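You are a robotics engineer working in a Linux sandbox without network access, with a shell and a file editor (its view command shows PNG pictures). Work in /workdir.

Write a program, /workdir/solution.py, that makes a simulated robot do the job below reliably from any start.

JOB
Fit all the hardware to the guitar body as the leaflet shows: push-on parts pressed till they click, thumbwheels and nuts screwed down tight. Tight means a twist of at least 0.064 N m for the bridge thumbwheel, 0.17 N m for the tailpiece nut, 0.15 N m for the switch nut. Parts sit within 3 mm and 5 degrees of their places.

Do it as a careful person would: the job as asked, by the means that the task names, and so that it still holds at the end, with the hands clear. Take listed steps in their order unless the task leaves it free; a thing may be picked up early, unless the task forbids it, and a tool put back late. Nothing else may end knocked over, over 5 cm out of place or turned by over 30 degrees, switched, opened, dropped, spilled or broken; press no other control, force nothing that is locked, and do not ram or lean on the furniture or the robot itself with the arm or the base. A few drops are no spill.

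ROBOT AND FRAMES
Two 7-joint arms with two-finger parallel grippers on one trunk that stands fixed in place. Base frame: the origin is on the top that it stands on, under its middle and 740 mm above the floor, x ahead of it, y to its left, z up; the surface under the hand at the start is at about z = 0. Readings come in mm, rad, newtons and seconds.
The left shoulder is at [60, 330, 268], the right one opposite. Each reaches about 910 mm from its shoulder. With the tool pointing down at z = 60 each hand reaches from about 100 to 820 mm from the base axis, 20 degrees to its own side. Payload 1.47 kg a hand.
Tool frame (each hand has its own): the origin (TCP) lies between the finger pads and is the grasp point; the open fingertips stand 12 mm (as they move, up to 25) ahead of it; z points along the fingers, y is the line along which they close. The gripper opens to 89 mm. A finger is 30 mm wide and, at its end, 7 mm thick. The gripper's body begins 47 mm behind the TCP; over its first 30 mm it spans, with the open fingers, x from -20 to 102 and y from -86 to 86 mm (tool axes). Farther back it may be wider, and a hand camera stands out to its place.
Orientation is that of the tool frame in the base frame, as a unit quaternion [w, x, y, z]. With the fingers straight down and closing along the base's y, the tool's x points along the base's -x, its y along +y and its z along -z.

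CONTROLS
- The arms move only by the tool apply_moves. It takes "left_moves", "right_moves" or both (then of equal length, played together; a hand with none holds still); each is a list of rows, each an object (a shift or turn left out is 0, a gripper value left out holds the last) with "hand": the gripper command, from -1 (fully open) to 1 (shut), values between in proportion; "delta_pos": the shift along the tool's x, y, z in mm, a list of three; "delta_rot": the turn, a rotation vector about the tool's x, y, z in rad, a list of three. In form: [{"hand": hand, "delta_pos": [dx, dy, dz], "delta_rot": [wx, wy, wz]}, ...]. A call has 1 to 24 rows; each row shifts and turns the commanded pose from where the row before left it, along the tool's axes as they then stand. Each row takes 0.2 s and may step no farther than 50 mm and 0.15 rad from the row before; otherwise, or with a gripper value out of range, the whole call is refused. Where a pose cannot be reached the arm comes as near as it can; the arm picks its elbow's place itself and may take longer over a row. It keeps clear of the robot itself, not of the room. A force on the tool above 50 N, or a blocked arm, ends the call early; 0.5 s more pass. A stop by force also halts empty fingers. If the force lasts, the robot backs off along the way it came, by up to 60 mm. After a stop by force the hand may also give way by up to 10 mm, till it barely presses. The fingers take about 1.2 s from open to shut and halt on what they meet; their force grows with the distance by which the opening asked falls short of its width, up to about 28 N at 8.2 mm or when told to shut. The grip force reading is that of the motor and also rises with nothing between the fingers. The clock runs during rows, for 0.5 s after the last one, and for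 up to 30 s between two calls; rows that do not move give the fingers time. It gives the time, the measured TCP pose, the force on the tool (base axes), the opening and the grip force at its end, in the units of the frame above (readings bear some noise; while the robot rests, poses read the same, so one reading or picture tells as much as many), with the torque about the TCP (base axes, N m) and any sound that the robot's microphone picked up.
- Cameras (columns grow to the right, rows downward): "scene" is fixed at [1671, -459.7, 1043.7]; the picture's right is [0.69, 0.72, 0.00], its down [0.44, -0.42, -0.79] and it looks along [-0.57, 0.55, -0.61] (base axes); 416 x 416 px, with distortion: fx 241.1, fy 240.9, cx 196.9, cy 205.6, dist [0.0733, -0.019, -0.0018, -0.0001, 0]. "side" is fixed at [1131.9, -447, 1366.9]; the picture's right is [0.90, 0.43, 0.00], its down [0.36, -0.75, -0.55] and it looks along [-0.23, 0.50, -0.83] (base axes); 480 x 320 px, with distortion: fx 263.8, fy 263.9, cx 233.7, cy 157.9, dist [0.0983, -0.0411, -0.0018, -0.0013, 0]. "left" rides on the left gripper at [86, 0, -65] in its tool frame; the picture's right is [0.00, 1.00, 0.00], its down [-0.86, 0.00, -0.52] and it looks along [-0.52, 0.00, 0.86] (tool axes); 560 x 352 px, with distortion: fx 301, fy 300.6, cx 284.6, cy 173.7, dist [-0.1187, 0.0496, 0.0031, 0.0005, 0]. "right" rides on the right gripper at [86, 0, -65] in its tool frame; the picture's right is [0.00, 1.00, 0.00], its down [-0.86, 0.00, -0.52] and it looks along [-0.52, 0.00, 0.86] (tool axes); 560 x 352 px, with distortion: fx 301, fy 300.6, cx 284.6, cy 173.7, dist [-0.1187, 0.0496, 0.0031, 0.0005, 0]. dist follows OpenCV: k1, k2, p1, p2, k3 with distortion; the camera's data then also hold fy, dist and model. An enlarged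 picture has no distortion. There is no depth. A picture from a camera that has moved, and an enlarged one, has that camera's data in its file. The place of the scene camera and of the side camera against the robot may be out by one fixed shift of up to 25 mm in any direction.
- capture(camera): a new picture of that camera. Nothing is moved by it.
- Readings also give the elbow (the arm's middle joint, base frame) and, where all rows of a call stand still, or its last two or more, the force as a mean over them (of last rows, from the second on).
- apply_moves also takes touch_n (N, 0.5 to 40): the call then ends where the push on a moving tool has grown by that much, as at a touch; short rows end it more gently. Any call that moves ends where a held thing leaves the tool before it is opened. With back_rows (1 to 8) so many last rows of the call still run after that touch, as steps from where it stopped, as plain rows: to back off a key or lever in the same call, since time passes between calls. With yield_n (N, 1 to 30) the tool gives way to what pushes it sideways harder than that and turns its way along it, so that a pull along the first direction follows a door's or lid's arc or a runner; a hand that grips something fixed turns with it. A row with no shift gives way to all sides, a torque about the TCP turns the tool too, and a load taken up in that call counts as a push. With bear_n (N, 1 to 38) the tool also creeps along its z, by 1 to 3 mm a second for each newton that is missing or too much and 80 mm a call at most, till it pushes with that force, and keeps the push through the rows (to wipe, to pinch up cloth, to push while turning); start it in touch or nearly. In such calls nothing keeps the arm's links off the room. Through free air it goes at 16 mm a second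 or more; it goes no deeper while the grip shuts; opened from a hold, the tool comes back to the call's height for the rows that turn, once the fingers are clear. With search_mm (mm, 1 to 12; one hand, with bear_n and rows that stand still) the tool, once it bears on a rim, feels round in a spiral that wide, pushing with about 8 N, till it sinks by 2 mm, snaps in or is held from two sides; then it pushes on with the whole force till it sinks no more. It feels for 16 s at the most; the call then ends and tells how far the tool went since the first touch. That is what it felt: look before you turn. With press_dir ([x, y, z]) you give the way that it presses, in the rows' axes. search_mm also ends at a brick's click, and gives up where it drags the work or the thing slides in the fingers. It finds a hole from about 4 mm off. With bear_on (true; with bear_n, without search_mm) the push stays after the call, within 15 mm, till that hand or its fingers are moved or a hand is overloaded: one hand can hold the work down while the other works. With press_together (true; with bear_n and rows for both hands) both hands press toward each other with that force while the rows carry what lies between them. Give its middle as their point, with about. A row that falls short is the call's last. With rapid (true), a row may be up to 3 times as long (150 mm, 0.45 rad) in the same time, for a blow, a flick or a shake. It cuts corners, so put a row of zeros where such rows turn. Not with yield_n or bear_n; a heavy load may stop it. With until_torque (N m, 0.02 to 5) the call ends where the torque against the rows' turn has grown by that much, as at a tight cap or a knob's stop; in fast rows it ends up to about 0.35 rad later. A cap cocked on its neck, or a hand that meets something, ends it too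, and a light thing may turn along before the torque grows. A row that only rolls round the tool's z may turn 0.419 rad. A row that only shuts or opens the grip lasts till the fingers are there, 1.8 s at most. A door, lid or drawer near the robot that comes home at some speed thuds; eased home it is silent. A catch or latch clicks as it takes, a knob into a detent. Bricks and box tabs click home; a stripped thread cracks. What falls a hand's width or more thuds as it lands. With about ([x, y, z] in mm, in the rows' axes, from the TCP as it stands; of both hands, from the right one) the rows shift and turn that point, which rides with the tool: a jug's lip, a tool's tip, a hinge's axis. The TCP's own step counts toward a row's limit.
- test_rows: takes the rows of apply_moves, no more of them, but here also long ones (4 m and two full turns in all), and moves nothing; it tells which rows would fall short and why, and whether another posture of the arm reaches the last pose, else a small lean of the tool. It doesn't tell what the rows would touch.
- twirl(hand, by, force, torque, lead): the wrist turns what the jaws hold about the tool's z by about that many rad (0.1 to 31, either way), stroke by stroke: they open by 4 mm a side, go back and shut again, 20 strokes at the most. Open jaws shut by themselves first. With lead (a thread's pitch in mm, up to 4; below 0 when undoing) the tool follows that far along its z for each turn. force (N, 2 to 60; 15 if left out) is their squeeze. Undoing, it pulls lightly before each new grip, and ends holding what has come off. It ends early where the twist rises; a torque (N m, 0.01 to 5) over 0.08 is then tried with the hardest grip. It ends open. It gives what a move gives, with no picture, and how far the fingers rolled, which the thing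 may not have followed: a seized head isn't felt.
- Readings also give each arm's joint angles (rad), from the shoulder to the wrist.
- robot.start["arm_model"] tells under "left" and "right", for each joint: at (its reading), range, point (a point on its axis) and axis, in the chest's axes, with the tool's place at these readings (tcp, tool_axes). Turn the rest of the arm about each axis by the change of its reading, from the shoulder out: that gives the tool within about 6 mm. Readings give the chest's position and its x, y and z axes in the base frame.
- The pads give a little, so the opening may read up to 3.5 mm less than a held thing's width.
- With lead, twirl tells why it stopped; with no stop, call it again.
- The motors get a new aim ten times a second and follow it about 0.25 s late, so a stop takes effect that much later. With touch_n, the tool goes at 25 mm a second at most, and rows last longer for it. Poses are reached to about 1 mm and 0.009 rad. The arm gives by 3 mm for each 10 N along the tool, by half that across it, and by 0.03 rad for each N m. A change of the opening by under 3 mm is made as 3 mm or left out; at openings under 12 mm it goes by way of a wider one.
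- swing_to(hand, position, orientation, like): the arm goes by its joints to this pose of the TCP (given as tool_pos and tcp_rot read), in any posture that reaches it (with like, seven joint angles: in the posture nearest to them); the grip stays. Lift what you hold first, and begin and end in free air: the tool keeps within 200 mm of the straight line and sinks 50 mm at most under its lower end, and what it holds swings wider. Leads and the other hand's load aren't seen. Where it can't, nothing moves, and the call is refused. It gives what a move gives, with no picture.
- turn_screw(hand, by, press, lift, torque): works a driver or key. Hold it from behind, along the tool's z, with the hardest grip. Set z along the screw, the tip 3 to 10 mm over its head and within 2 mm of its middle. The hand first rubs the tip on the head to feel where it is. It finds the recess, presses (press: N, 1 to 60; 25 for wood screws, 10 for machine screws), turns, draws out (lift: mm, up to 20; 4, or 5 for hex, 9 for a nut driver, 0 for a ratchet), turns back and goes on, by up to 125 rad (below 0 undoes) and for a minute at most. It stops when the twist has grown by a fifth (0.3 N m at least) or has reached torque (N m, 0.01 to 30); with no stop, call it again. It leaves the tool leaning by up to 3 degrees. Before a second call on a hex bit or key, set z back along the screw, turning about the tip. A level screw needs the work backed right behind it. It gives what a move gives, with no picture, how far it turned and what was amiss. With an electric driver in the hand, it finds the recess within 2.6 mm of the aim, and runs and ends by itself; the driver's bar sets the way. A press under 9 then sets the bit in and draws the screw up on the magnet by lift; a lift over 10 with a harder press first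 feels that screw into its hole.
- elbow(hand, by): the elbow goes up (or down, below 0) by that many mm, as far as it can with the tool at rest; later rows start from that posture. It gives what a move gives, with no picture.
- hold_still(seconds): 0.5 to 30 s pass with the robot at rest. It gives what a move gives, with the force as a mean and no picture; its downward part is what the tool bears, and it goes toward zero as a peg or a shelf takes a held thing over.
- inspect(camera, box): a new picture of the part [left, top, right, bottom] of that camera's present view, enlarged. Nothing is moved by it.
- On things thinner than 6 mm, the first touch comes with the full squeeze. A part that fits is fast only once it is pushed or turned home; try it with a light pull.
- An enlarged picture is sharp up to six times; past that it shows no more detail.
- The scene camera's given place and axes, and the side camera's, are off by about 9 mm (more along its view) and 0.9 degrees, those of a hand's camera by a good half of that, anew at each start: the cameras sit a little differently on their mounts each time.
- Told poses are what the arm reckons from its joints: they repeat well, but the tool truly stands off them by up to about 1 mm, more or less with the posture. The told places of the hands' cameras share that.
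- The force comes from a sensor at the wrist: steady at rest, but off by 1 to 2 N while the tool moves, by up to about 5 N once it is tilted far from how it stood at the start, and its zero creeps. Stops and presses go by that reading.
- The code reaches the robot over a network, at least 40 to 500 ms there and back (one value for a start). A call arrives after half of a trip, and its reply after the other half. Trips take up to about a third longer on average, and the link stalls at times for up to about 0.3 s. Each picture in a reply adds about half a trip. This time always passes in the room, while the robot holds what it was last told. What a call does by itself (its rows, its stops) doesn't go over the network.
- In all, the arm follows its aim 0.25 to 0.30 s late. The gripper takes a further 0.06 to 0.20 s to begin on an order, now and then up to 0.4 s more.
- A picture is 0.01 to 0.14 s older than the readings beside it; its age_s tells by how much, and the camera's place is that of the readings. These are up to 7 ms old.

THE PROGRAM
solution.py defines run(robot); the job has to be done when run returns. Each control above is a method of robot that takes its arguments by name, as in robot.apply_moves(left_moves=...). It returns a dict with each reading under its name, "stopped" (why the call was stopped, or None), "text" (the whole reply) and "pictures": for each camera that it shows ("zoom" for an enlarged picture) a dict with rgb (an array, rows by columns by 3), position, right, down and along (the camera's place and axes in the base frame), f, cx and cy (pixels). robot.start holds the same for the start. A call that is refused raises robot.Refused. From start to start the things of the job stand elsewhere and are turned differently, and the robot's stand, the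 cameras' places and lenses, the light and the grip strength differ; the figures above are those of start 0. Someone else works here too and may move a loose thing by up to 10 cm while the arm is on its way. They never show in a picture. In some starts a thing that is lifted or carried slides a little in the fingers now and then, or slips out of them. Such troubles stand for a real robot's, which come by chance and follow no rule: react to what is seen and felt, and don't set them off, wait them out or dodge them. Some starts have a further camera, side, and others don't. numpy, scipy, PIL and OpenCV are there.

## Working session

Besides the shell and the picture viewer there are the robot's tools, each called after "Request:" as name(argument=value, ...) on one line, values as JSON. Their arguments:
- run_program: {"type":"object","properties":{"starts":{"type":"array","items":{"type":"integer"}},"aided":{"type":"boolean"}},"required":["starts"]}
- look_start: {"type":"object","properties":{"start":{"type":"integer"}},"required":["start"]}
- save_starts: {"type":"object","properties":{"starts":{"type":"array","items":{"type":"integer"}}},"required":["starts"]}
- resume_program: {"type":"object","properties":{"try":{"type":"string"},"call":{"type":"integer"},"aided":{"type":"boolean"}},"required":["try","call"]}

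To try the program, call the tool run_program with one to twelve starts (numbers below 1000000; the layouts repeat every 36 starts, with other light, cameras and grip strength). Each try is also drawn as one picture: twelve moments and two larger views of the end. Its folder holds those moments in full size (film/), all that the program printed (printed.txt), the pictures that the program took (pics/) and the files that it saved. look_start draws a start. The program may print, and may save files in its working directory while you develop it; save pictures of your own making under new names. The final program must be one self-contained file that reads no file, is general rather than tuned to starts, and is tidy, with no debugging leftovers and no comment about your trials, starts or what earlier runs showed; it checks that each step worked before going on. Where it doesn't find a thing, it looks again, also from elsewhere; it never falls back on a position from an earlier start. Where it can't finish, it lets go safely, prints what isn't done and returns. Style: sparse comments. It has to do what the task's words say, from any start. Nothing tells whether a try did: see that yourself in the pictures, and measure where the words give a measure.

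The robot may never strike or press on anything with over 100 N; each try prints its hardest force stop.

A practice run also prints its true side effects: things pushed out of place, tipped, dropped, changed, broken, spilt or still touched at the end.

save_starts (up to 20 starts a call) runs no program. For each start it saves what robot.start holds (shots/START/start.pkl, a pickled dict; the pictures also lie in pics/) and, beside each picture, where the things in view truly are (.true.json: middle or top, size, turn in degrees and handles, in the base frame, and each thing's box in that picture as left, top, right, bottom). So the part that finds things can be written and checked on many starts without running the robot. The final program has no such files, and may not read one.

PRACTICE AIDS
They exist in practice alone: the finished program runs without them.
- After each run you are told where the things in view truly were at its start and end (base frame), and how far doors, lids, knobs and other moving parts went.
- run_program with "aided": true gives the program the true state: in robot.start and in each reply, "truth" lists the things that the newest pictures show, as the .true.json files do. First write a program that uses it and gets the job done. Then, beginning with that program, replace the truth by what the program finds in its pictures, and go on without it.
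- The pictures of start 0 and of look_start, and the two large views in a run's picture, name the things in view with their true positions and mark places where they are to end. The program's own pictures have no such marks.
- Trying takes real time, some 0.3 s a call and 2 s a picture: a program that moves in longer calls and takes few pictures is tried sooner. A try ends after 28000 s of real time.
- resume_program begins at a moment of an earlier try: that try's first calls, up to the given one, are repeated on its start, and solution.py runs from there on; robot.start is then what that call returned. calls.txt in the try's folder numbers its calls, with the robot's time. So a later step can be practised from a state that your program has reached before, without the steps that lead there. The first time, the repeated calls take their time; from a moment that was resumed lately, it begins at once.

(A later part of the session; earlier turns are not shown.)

View /workdir/tmp/a.png

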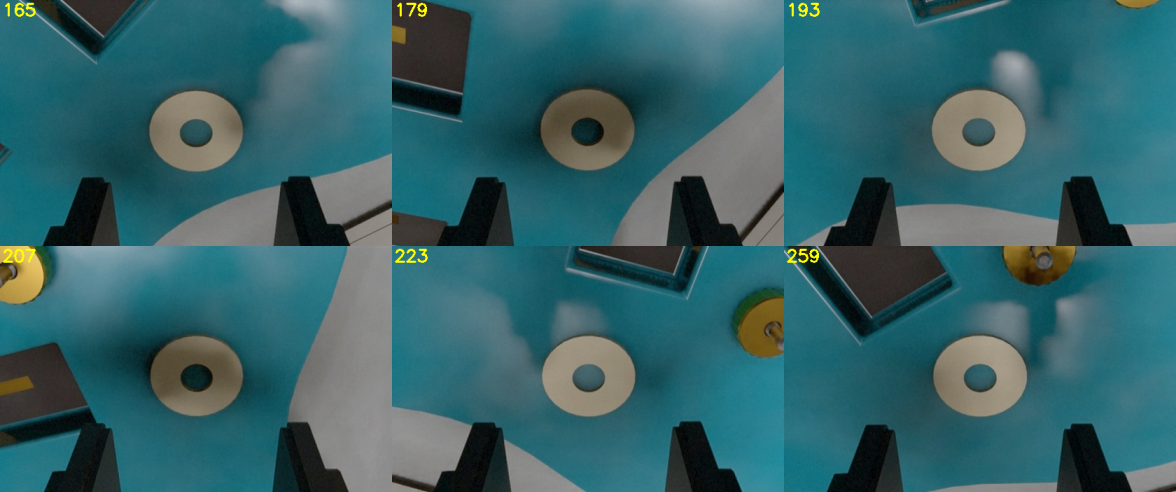

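```bash
cd /workdir; ls; wc -l src/*.py; cat src/50_job.py
```

```text
__pycache__
dev
ed.py
log.sh
mk.sh
nt.sh
pic.py
pics
runs
shots
show.py
solution.py
src
start0
tmp
  285 src/10_vision.py
  224 src/20_hand.py
  150 src/30_models.py
  225 src/40_finding.py
  556 src/50_job.py
   13 src/90_run.py
 1453 total


# ---------------------------------------------------------------- the job

RELAY, STRIP = (-10, 80), (21, 0)  # bare places on the guitar's top where a part can be set down
CLEAR, LOOSE = 88, 46  # the heights that clear everything on the guitar and beside it
PROBES = raised(np.r_[[[0, 0]], circle(1.2, n=6)[[0, 3, 1, 4, 2, 5]], circle(2.3, n=9)], 0)


class Lost(Exception):
    pass


def grip_at(at, yaw, width, pitch=0.):
    """The tool's pose that has the fingertips at that point; their lower corner, if it is pitched."""
    R = down(yaw, pitch)
    return Pose(at - R @ [-15.5 * np.sign(pitch), 0, tip_depth(width)], R)


def lying_frame(kind, pose):
    """A level frame under a part that lies on its side, with x along its length."""
    along, middle = (pose.R[:, 0], kind.base / 2 * Z) if kind.period else (pose.R[:, 2], kind.middle)
    return flat(*pose(middle)[:2], kind.bottom(pose), heading(along))


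def corner_grip(pose):
    """Takes the lying switch tip by the corner of the pads, so that pitching the hand stands it up."""
    return lying_frame(TIP, pose) @ grip_at([10, 0, 0.3], math.pi, TIP.width, -0.38)


def grips(kind, pose):
    """The width to close on, and the ways to take the part as it lies, each with a cost."""
    if kind is GUARD:
        return kind.width, [(0, pose @ grip_at([20, -5.7, kind.hold], math.pi, kind.width, 0.3))]
    frame, width, hold = pose, kind.width, kind.hold
    if lying(pose):
        frame = lying_frame(kind, pose)
        width, hold = (kind.base, kind.width - 4) if kind.period else (kind.width, 2)
    elif not upright(pose):
        frames = [flat(*pose(kind.middle)[:2], kind.bottom(pose), yaw) for yaw in np.arange(0, 6.2, math.pi / 6)]
        return width, [(0, frame @ grip_at([-19, 0, 1], 0, width, -0.3)) for frame in frames]
    yaws = np.arange(0, 6.2, math.pi / 12 if is_round(kind, pose) else math.pi)
    offsets = np.array([0, 1, -1, 2, -2]) * (11 if kind.period else 5.5)
    return width, [((x / offsets[-1]) ** 2 * 0.6, frame @ grip_at(turn(yaw * Z) @ [x, 0, hold], yaw, width))
                   for yaw in yaws for x in offsets]


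def clutter(view, kind, pose, width):
    """A measure of what else shows where the fingers of a grip would come down."""
    chart = Chart(view, pose(kind.middle), kind.radius + 45, pose(kind.middle)[2])
    own = cv2.fillConvexPoly(np.zeros(chart.edges.shape, np.uint8),
                             cv2.convexHull(chart.cast(pose(kind.points)).round().astype(np.int32)), 1)
    foreign = (chart.edges > 0.45) & (cv2.dilate(own, np.ones((5, 5))) == 0)
    points, strength = chart.grid[foreign], (chart.edges[foreign] - 0.45) / 0.5

    def measure(grip):
        x, y = np.abs((points - grip([0, 0, 20])) @ turn(heading(grip.R[:, 1]) * Z))[:, [1, 0]].T
        under = ((20 - x) / 4).clip(0, 1) * ((width / 2 + 21 - y) / 9).clip(0, 1) * (y > width / 2 - 2)
        return (strength * under).sum() / 40

    return measure


class Job:
    def __init__(self, robot):
        self.robot = robot
        self.hands = Hand(robot, 'right'), Hand(robot, 'left')
        self.guitar, self.fitted, self.doubts = None, [], []
        self.patches, self.emptied, self.doubted, self.shunned, self.hint = [], [], [], [], None

    def use(self, hand):
        for other in self.hands:
            if other is not hand:
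                other.park()
        return hand

    def hand_for(self, point, then=None):
        """The hand that reaches the point best; if both do, the one that reaches `then` best."""
        able = [hand for hand in self.hands if hand.reaches(point) and point[1] * hand.side > -140]
        goal = then if then is not None and able else point
        return self.use(min(able or self.hands, key=lambda hand: distance(hand.shoulder, goal)))

    # ---- looking

    def begin(self):
        for hand in self.hands:
            hand.park()
        for hand in self.hands:
            for attempt in range(3):
                if attempt or self.guitar is None:
                    self.guitar = rough_guitar([View(self.robot.capture(camera='scene')['pictures']['scene'])])
                guitar = calibrate(self.use(hand), self.guitar(TOP * Z))
                if guitar:
                    self.guitar = guitar
                    break
            else:
                raise Lost('the guitar body was not found')
            for x in (410, 600):
                self.patches += self.scan(hand, [x, 360 * hand.side, 4])

    def scan(self, hand, station, pitch=0.45):
        """The patches in two pictures round the station."""
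        station, patches = np.array(station, float), []
        self.use(hand).travel(hand.facing(station, down(math.pi, pitch), 400))
        for centre in station + np.outer([-105, 105], Y):
            view = self.covered(hand.zoom(centre + raised(oblong(250, 300), 0), 3), hand, self.fitted)
            for spot in (centre[:2] + [x, y] for x in (-55, 55) for y in (-105, 0, 105)):
                levels = self.levels([*spot, 0], 50)
                patches += [Patch(view, np.r_[spot, z]) for z in (8, TOP) if z in levels]
        return patches

    def survey(self, shift, pitch):
        self.find_guitar(self.hands[0])
        self.patches, self.emptied = [], []
        for y, hand in zip((0, -360, 360), (self.hands[0], *self.hands)):
            for x in (410, 610):
                self.patches += self.scan(hand, [x + shift, y + 2 * shift, 4], pitch)

    def find_guitar(self, hand):
        for yaw in (0, -0.7, 0.7):
            centre = self.guitar(TOP * Z)
            self.use(hand).travel(hand.facing(centre, down(math.pi + yaw, 0.45), 400))
            view = self.covered(hand.look(), hand, [])
            pose, support = align(GUITAR, [view], rough_guitar([view]), [15, 15, 0, 0, 0, 5], (24, 16, 10, 6, 3))
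            note('find guitar', pose.p, round(support, 2))
            if support > 0.45:
                self.guitar = pose
                return
        raise Lost('the guitar body is not to be seen')

    def covered(self, view, hand, seats):
        view.covers = view.covers + [(self.guitar @ seat.pose, seat.kind.planes, 1.5) for seat in seats]
        if hand.load:
            view.covers.append((hand.pose @ hand.held, hand.load.planes, 2.5))
        return view

    def sight_guitar(self, hand, views, seats):
        """The guitar's pose as this arm reckons it from where it stands, or None if it isn't where it was."""
        views = [self.covered(copy.copy(view), hand, seats) for view in views]
        pose, _ = align(GUITAR, views[:1], self.guitar, [5, 5, 0, 0, 0, 2], (24, 12, 6))
        pose, support = align(GUITAR, views, pose, [2, 2, 0.3, 0, 0, 1], (8, 4, 3))
        note('guitar', pose.p, round(math.degrees(heading(pose.R[:, 0])), 2), 'support', round(support, 2))
        if support > 0.5:
            self.guitar = flat(*pose.p[:2], 0, heading(pose.R[:, 0]))
            return pose

    def sight_load(self, hand, view):
        """Checks how the part sits in the fingers."""
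        kind, axes = hand.load, turn((heading(hand.pose.R[:, 1]) - math.pi / 2) * Z)
        pose, spin = hand.pose @ hand.held, 2 * (kind is GUARD)

        def best(starts, spread, reaches):
            return max((align(kind.shape, [view], pose.nudged(np.r_[axes @ [x, 0, z], axes @ [0, pitch, 0]]),
                              spread, reaches, axes) for x, z, pitch in starts), key=lambda f: f[1])

        sunk, support = best([(0, 0, 0), (0, -5, 0)], [0.25, 1, 4, 0, 0.3, spin], (12, 6, 3))
        swung, better = best([(x, z, pitch) for x, z in ((0, 0), (0, -5), (5, 0), (-5, 0)) for pitch in (0, 20, -20)],
                             [4, 1, 4, 0, 8, spin], (20, 10, 5, 3))
        note('held', *[x for q, s in ((sunk, support), (swung, better)) for x in ((q.p - pose.p) @ hand.pose.R, round(turn_vector(q.R @ pose.R.T) @ hand.pose.R[:, 1], 2), round(s, 2))])
        moved = apart(swung, sunk) > 3 and better > support + (0.05 if kind.period else 0.12)
        hand.held = hand.pose.inverse() @ (swung if moved else sunk)
        if max(support, better) < 0.4:
            raise Trouble(f'the {kind.name} does not sit well in the fingers')

    def inside(self, point):
        """How far the point is within the guitar's outline."""
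        return cv2.pointPolygonTest(BODY.astype(np.float32), self.guitar.inverse()(point)[:2].tolist(), True)

    def levels(self, point, margin):
        """The heights at which something may lie near the point."""
        inside = self.inside(point)
        return BENCH_LEVELS * (inside < margin) + GUITAR_LEVELS * (inside > -margin)

    def free(self, point):
        """Whether a loose part may be at this point."""
        local = self.guitar.inverse()(point)
        return (point[0] < 720 and abs(point[1]) < 600 and (point[0] > 320 or abs(point[1]) > 230)
                and all(distance(local[:2], seat.pose.p[:2]) > 9 for seat in self.fitted))

    def leads(self, kind):
        """Places to look at, the likeliest first, with the ways that the part may lie there."""
        hint, self.hint = self.hint, None
        if hint is not None:
            yield hint, kind.rolls
            yield from self.ranked(kind, self.scan(self.hand_for(hint), hint), kind.rolls, [], 3)
        yield from self.ranked(kind, self.patches, kind.rolls[:2] if kind in (TIP, BRIDGE) else (0,), self.emptied, 6)
        for shift, pitch in ((10, 0.45), (-15, 0.25)):
            self.survey(shift, pitch)
            yield from self.ranked(kind, self.patches, kind.rolls, [], 8)

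    def ranked(self, kind, patches, rolls, passed, count):
        def near(spot, others):
            return sum(distance(spot[:2], other[:2]) < 15 for other in others)

        doubted, chosen = [spot for other, spot in self.doubted if other is kind], []
        found = [(merit - 0.15 * near(spot, doubted), spot) for merit, spot in sightings(kind, patches, rolls)]
        for merit, spot in sorted(found, key=lambda f: -f[0]):
            if merit > 0.33 and len(chosen) < count and self.free(spot) and not near(spot, passed + chosen):
                chosen.append(spot)
                note('lead', kind.name, spot, round(merit, 2))
                yield spot, rolls

    def find(self, seat):
        for spot, rolls in self.leads(seat.kind):
            found = self.examine(seat, spot, rolls)
            if found:
                return found
            self.doubted.append((seat.kind, spot))
        raise Lost(f'no loose {seat.kind.name} is to be seen')

    def examine(self, seat, spot, rolls):
        """Looks at the spot from above and from a slant; gives the hand, the part's pose and the view from above."""
        kind, hand = seat.kind, self.hand_for(spot, self.guitar(seat.pose.p))
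        hand.travel(hand.facing(spot, down(hand.azimuth(spot) + math.pi, 0.45), 260 + 1.2 * max(0, 420 - spot[0])))
        above = hand.zoom(spot + raised(circle(kind.radius + 40), 0), 0)
        masked = self.covered(copy.copy(above), hand, self.fitted)
        guesses = [(merit, pose) for merit, pose in candidates(kind, masked, spot, 25, rolls) if self.free(pose.p)]
        note('above', [(round(m, 2), p(kind.middle).round()) for m, p in guesses[:3]])
        guesses = [pose for merit, pose in guesses if merit > max(0.3, guesses[0][0] - 0.25)]
        for _ in range(2):
            if not guesses:
                break
            middle = guesses[0](kind.middle)
            here = [guess for guess in guesses if distance(guess(kind.middle)[:2], middle[:2]) < 10]
            guesses = [guess for guess in guesses if guess not in here]
            width, grip = self.choose_grip(hand, kind, here[0], above)
            hand.open_to(width + 10)
            hand.travel(hand.eased(Pose([*middle[:2], CLEAR + 26], down(heading(grip.R[:, 1]) - math.pi / 2))))
            slanted = self.covered(hand.zoom(middle + raised(circle(kind.radius + 15), 0), 0), hand, self.fitted)
            pose = identify(kind, [masked, slanted], here, self.levels(middle, 20))
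            if pose:
                return hand, pose, above

    # ---- handling

    def choose_grip(self, hand, kind, pose, view):
        width, ways = grips(kind, pose)
        bare = any(distance(pose(kind.middle), self.guitar([*spot, TOP + 7])) < 22 for spot in (RELAY, STRIP))
        if bare and kind is TIP and lying(pose):
            ways.append((-3, corner_grip(pose)))
        crowding = clutter(view, kind, pose, width)
        known = self.guitar(np.concatenate([SOLID] + [seat.pose(seat.kind.shape.P) for seat in self.fitted]))
        known = np.concatenate([known[np.linalg.norm(known - pose.p, axis=1) < 90]]
                               + [washer(WASHER.shape.P) for washer in washer_near(view, kind, pose)])
        fingers = [finger(side, width + gap) for side in (1, -1) for gap in (0, 9)]

        def clash(grip):
            points = grip.inverse()(known)
            return max((1.5 - (points @ planes[:, :3].T + planes[:, 3]).max(1)).max(initial=0) for planes in fingers)

        def cost(way):
            own, grip = way
            onward = 0 if upright(pose) else self.stand(hand, kind, pose, grip.inverse() @ pose)[0]
            failed = sum(math.exp(-(apart(grip, other) / 25) ** 2) for other in self.shunned)
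            return own + (0 if bare else crowding(grip) + 2 * clash(grip)) + hand.strain(grip) + onward * (own >= 0) + 2 * failed

        best = min(ways, key=cost)
        note('grip', 'own', round(best[0], 2), 'crowd', round(crowding(best[1]), 2), 'clash', round(clash(best[1]), 2), 'strain', round(hand.strain(best[1]), 2), 'roll', round(hand.roll(best[1]), 2))
        return width, best[1]

    def pick(self, hand, kind, pose, view):
        width, grip = self.choose_grip(hand, kind, pose, view)
        self.hint = pose(kind.middle) - kind.middle
        self.shunned.append(grip)
        hand.open_to(width + 9)
        hand.glide(Pose([*grip.p[:2], max(hand.pose.p[2], grip.p[2] + 30)], grip.R))
        if self.inside(grip.p) < -60:
            hand.go(Pose([*grip.p[:2], max(LOOSE + 28, grip.p[2] + 15)], grip.R))
        if hand.feel(grip, 3):
            hand.bear(0)
            if hand.pose.p[2] - grip.p[2] > 3.5 + max(0, -kind.hold):
                self.draw_clear(hand, kind, pose)
                raise Trouble(f'something is in the way of the fingers at the {kind.name}')
            if kind is WASHER:
                hand.bear(4)
            else:
                hand.rise(0.5 + tip_depth(width) - tip_depth(hand.width))
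        hand.shut()
        if not -4.5 < hand.width - width < 5:
            raise Trouble(f'the {kind.name} was not gripped')
        reached = grip @ Pose(grip.inverse()(hand.pose.p) * [1, 0, 1])
        hand.load, hand.span, hand.held = kind, hand.width, reached.inverse() @ pose
        self.shunned.pop()
        self.emptied += [self.hint] * (self.inside(pose.p) < 0)
        for washer in washer_near(view, kind, pose):
            away = min((pose(kind.shape.P) - washer.p) * [1, 1, 0], key=np.linalg.norm)
            note('overhang', away)
            hand.go(hand.pose.shifted(unit(away) * max(0, WASHER.radius + 5 - np.linalg.norm(away)) + 0.5 * Z), step=3)

    def draw_clear(self, hand, kind, pose):
        """Pushes the part away from what a finger stands on, if that finger reaches it from there."""
        if hand.pose.p[2] - tip_depth(hand.width) < pose(kind.points)[:, 2].max() - 2:
            away = hand.free_side()
            hand.go(hand.pose.shifted(17 * away + 0.3 * Z), step=2, touch_n=15)
            self.hint = self.hint + 10 * away

    def carry(self, hand, goal):
        """Lifts the part clear and takes it to above the tool's pose `goal`."""
        def above(tool):
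            return tool.shifted((CLEAR - hand.load.bottom(tool @ hand.held)) * Z)

        swings = np.linalg.norm(hand.pose.R[2] - goal.R[2]) > 0.5
        hand.glide(above(hand.pose).shifted(20 * swings * Z))
        hand.glide(above(goal).shifted(20 * swings * Z))
        if swings:
            hand.glide(above(goal))
        if abs(hand.width - hand.span) > 4:
            raise Trouble(f'the {hand.load.name} slipped from the fingers')

    def stand(self, hand, kind, pose, held):
        """The best way to set a part down on the guitar's top, as its cost and the tool's pose.

        One on its head is tipped onto its side; one on its side till it will fall on its foot, or else
        turned for a better grip."""
        if kind.period:
            spot, yaw, roll = (STRIP, math.pi / 2, 0.7 * np.sign(pose.R[2, 1])) if lying(pose) else (RELAY, 0, 0)
            ways = [(0, self.guitar @ flat(*spot, TOP, yaw + half) @ kind.resting(roll)) for half in (0, math.pi)]
        else:
            axis = unit(held.R[:, 2] * [1, 0, 1])
            held = Pose(held(kind.middle) - axis * kind.height / 2, np.c_[Y, np.cross(axis, Y), axis])
            rolls = {0: 0, 0.55: 20 if kind is TIP else 0.5, math.pi / 2: 3, 1.8: 4, 2: 4.5}
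            ways = [(cost, self.guitar @ flat(*RELAY, TOP, yaw) @ kind.resting(way * roll))
                    for roll, cost in rolls.items() for way in (1, -1) for yaw in np.arange(0, 6.2, math.pi / 12)]
        tips, rated = raised(oblong(31, 1), tip_depth(kind.width)), []
        for cost, rest in ways:
            tool = rest @ held.inverse()
            if tool.R[2, 2] < 0 and -0.5 < tool.R[2, 0] < 0.89:
                cost += hand.strain(corner_grip(rest)) if kind is TIP and lying(rest) else 0
                rated.append((cost + hand.strain(tool) + max(0, TOP - tool(tips)[:, 2].min()) / 5, tool))
        return min(rated, key=lambda r: r[0], default=(99, None))

    def set_down(self, hand):
        kind, pose = hand.load, hand.pose @ hand.held
        tool = self.stand(hand, kind, pose, hand.held)[1]
        if not tool:
            raise Trouble(f'the {kind.name} cannot be set down as it is held')
        self.carry(hand, tool)
        if not self.sight_guitar(hand, [hand.look()], self.fitted):
            self.find_guitar(hand)
        tool = self.stand(hand, kind, pose, hand.held)[1]
        if apart(hand.pose, Pose([*tool.p[:2], hand.pose.p[2]], tool.R)) > 8:
            self.carry(hand, tool)
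        hand.go(tool.shifted(12 * Z))
        hand.feel(tool.shifted(-3 * Z))
        hand.bear(0.5)
        note('set down', kind.bottom(hand.pose @ hand.held))
        self.hint = np.r_[(hand.pose @ hand.held)(kind.middle)[:2], TOP]
        self.release(hand)
        hand.go(hand.pose.shifted(-22 * hand.pose.R[:, 2] * (kind.period > 0 and lying(pose))), step=4)
        hand.rise(CLEAR + 35 - hand.pose.p[2])

    def release(self, hand):
        hand.open_to(hand.width + 7)
        hand.load = None

    def placing(self, hand, seat):
        """The seat's pose in the guitar's frame, turned as suits the hand."""
        back = hand.held.inverse()
        spots = [seat.pose @ flat(0, 0, 0, yaw) for yaw in np.arange(0, 6.2, seat.kind.period or math.pi / 12)]
        return min(spots, key=lambda spot: hand.strain(self.guitar @ spot @ back))

    def can_fit(self, hand, seat):
        tool = self.guitar @ self.placing(hand, seat) @ hand.held.inverse()
        lean, slack = {TIP: (1.35, 10), GUARD: (0.6, 45)}.get(seat.kind, (0.3, 5))
        return -tool.R[2, 2] > math.cos(lean) and hand.stretch(tool) < REACH + slack

    def fetch(self, seat):
        """Gets the part into a hand that can fit it, by way of the guitar's top if need be."""
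        for _ in range(4):
            hand, pose, view = self.find(seat)
            self.pick(hand, seat.kind, pose, view)
            if self.can_fit(hand, seat):
                return hand
            self.set_down(hand)
        raise Trouble(f'no grip on the {seat.kind.name} suits its place')

    # ---- fitting

    def insert(self, hand, seat):
        """Puts the held part onto its post; gives the seat's pose as this arm reckons it."""
        kind, spot, guitar = seat.kind, self.placing(hand, seat), self.guitar

        def tool(z):
            return guitar @ spot.shifted((z - seat.home) * Z) @ hand.held.inverse()

        for _ in range(4):
            self.carry(hand, tool(CLEAR))
            views = [hand.look(), hand.zoom(np.r_[(hand.pose @ hand.held)(kind.points), (guitar @ spot)(kind.points)], 10)]
            self.sight_load(hand, views[1])
            if not self.can_fit(hand, seat):
                raise Trouble(f'the {kind.name} has turned in the fingers')
            guitar = self.sight_guitar(hand, views, self.fitted)
            if not guitar:
                self.find_guitar(hand)
                guitar = self.guitar
            if apart(hand.pose, tool(CLEAR)) > 15:
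                continue
            if self.probe(hand, seat, tool(0), guitar.p[2]):
                return guitar @ spot
        raise Trouble(f'the {kind.name} does not go onto its post')

    def probe(self, hand, seat, base, level):
        """Feels round till the part sinks onto its post; the tool's pose `base` would put it at the guitar's `level`."""
        def height():
            return seat.kind.bottom(hand.pose @ hand.held) - level

        def lower(offset):
            hand.go(hand.pose.shifted(max(0, top + 2 - height()) * Z), base.shifted(offset + (top + 3) * Z))
            hand.feel(base.shifted(offset + (seat.home - 2) * Z))
            note('probe', offset[:2], 'off', ((hand.pose.p - base.p) @ turn(heading(hand.pose.R[:, 1]) * Z - math.pi / 2 * Z))[:2] * [-1, 1], 'proud', round(height() - seat.rests, 1))

        top, goal, hand.heard = seat.meets, seat.rests + 2, False
        hand.go(base.shifted((top + 9) * Z))
        if top - seat.rests < 6:  # it sinks so little that the post's top has to be felt first
            lower(4 * base.R[:, 1])
            hand.bear(0)
            top, goal = max(top, height()), height() - 1.5
        for offset in PROBES:
            lower(offset)
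            before = math.inf
            while goal - 0.5 < height() < before - 1 and not hand.heard:
                before = height()
                hand.bear(6)
                if goal - 0.5 < height() < before - 1:
                    hand.bear(0)
                    hand.feel(hand.pose.shifted((seat.home - 2 - height()) * Z))
                note('  eased', round(height() - seat.rests, 1))
            hand.bear(0)
            if abs(hand.width - hand.span) > 4:
                raise Trouble(f'the {seat.kind.name} slipped from the fingers')
            if height() < max(goal, (2 * seat.rests + seat.meets) / 3) or hand.heard:
                return True
        return False

    def screw(self, hand, seat, place, proud):
        """Turns the part down till the twist is reached."""
        kind = seat.kind
        yaw = min(np.arange(0, 6.2, 0.1), key=lambda yaw: hand.strain(Pose(place.p, down(yaw))) + apart(hand.pose, Pose(hand.pose.p, down(yaw))) / 200)
        grip = grip_at(place.p + (proud + kind.hold) * Z, yaw, kind.width)
        hand.open_to(kind.width + 7)
        hand.glide(grip.shifted(max(0, hand.pose.p[2] - grip.p[2]) * Z))
        hand.feel(grip, 3)
        hand.shut()
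        if abs(hand.width - kind.width) > 4:
            return False
        hand.bear(4)
        left = 2 * math.pi * (proud + 2.5)
        while left > 1:
            reply = self.robot.twirl(hand=hand.name, by=min(left, 25), force=20, torque=seat.torque, lead=1)
            stopped = hand.read(reply)
            if stopped:
                return 'torque' in stopped
            left -= max(1, reply['fingers rolled'])
        return False

    def press(self, hand, seat, place, proud):
        """Pushes the part home with the fingertips, till it clicks if it is one that does."""
        kind = seat.kind
        gap = {RING: 42, WASHER: 17}.get(kind, 0)
        yaws = heading(place.R[:, 0]) + np.arange(0, 6.2, math.pi if kind.period else math.pi / 12)
        tool = min((grip_at(place(kind.height * Z), yaw, gap) for yaw in yaws), key=hand.strain)
        hand.glide(tool.shifted(max(proud + 15, hand.pose.p[2] - tool.p[2]) * Z))
        hand.open_to(gap)
        hand.go(tool.shifted((proud + 5) * Z))
        if not hand.feel(tool.shifted(-4 * Z)):
            return False
        for force in (13, 23, 33, 42) if seat.clicks else (9,):
            hand.bear(force)
            if hand.heard:
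                break
        note('pressed', force, 'heard', hand.heard, 'proud', round(hand.pose.p[2] - tool.p[2], 1))
        hand.bear(0)
        return hand.heard or not seat.clicks

    def withdraw(self, hand, seat):
        hand.rise(max(CLEAR + 26, seat.rests + seat.kind.height + 50) - hand.pose.p[2])

    def check(self, hand, seat):
        """The seat's pose and how far the part stands proud of it, as seen; None if the part isn't there."""
        self.withdraw(hand, seat)
        hand.open_to(60)
        view = hand.look()
        guitar = self.sight_guitar(hand, [view], self.fitted + [seat])
        if not guitar:
            self.find_guitar(hand)
            guitar, view = self.guitar, hand.zoom((self.guitar @ seat.pose)(seat.kind.points), 20)
        place = guitar @ seat.pose
        if seat.kind is RING:
            self.covered(view, hand, [s for s in self.fitted if s.kind is not RING])
        pose, support = max((align(seat.kind.shape, [view], place.shifted(z * Z), [0.1, 0.1, 3, 0, 0, 0], (6, 3))
                             for z in (0, 4, 8)), key=lambda f: f[1])
        note('check', 'proud', (pose.p - place.p), 'support', round(support, 2), 'colour', round(seat.kind.likeness([view], pose), 2))
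        return (place, pose.p[2] - place.p[2]) if support > 0.45 else None

    def fit_part(self, seat):
        hand = self.fetch(seat)
        place = self.insert(hand, seat)
        proud, heard = seat.kind.bottom(hand.pose @ hand.held) - place.p[2], hand.heard
        self.release(hand)
        self.hint = np.r_[place.p[:2], TOP]
        for _ in range(3):
            if seat.torque:
                fast = self.screw(hand, seat, place, max(0, proud))
            else:
                self.withdraw(hand, seat)
                hand = self.use(hand) if hand.reaches(place.p) else self.approach(place)
                hand.heard = heard
                fast = self.press(hand, seat, place, max(0, proud))
                heard = hand.heard
            seen = self.check(hand, seat)
            if not seen and not (fast and (seat.torque or seat.clicks)):
                raise Trouble(f'the {seat.kind.name} is not on its place')
            place, proud = seen or (place, 0)
            if fast and proud < 2.5:
                break
        else:
            self.doubts.append(f'the {seat.kind.name} may not be fully home')
        self.fitted.append(seat)
        self.hint, self.shunned = None, []

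    def approach(self, place):
        hand = self.hand_for(place.p)
        hand.travel(Pose([*place.p[:2], CLEAR + 26], down(hand.azimuth(place.p) + math.pi)))
        return hand

    def recover(self):
        """Leaves both hands empty and clear."""
        for hand in self.hands:
            if hand.load and abs(hand.width - hand.span) < 4:
                try:
                    self.set_down(hand)
                except Trouble as trouble:
                    note('trouble in recovery', trouble)
            if hand.load:
                point = (hand.pose @ hand.held).p
                self.hint, hand.load = np.r_[point[:2], TOP if self.inside(point) > 0 else 4], None
            if hand.pose.p[2] < CLEAR + 26:
                hand.open_to(hand.width + 7)
                hand.rise(CLEAR + 26 - hand.pose.p[2])

    def work(self, seats):
        self.begin()
        for seat in seats:
            note('==', seat.kind.name, seat.pose.p)
            for attempt in range(9):
                try:
                    self.fit_part(seat)
                    break
                except Trouble as trouble:
                    print(f'Trying again: {trouble}.')
                    self.recover()
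                if attempt == 4 and self.hint is not None:
                    self.doubted += [(seat.kind, self.hint)] * 2
                    self.hint = None
            else:
                raise Lost(f'the {seat.kind.name} could not be fitted')
```

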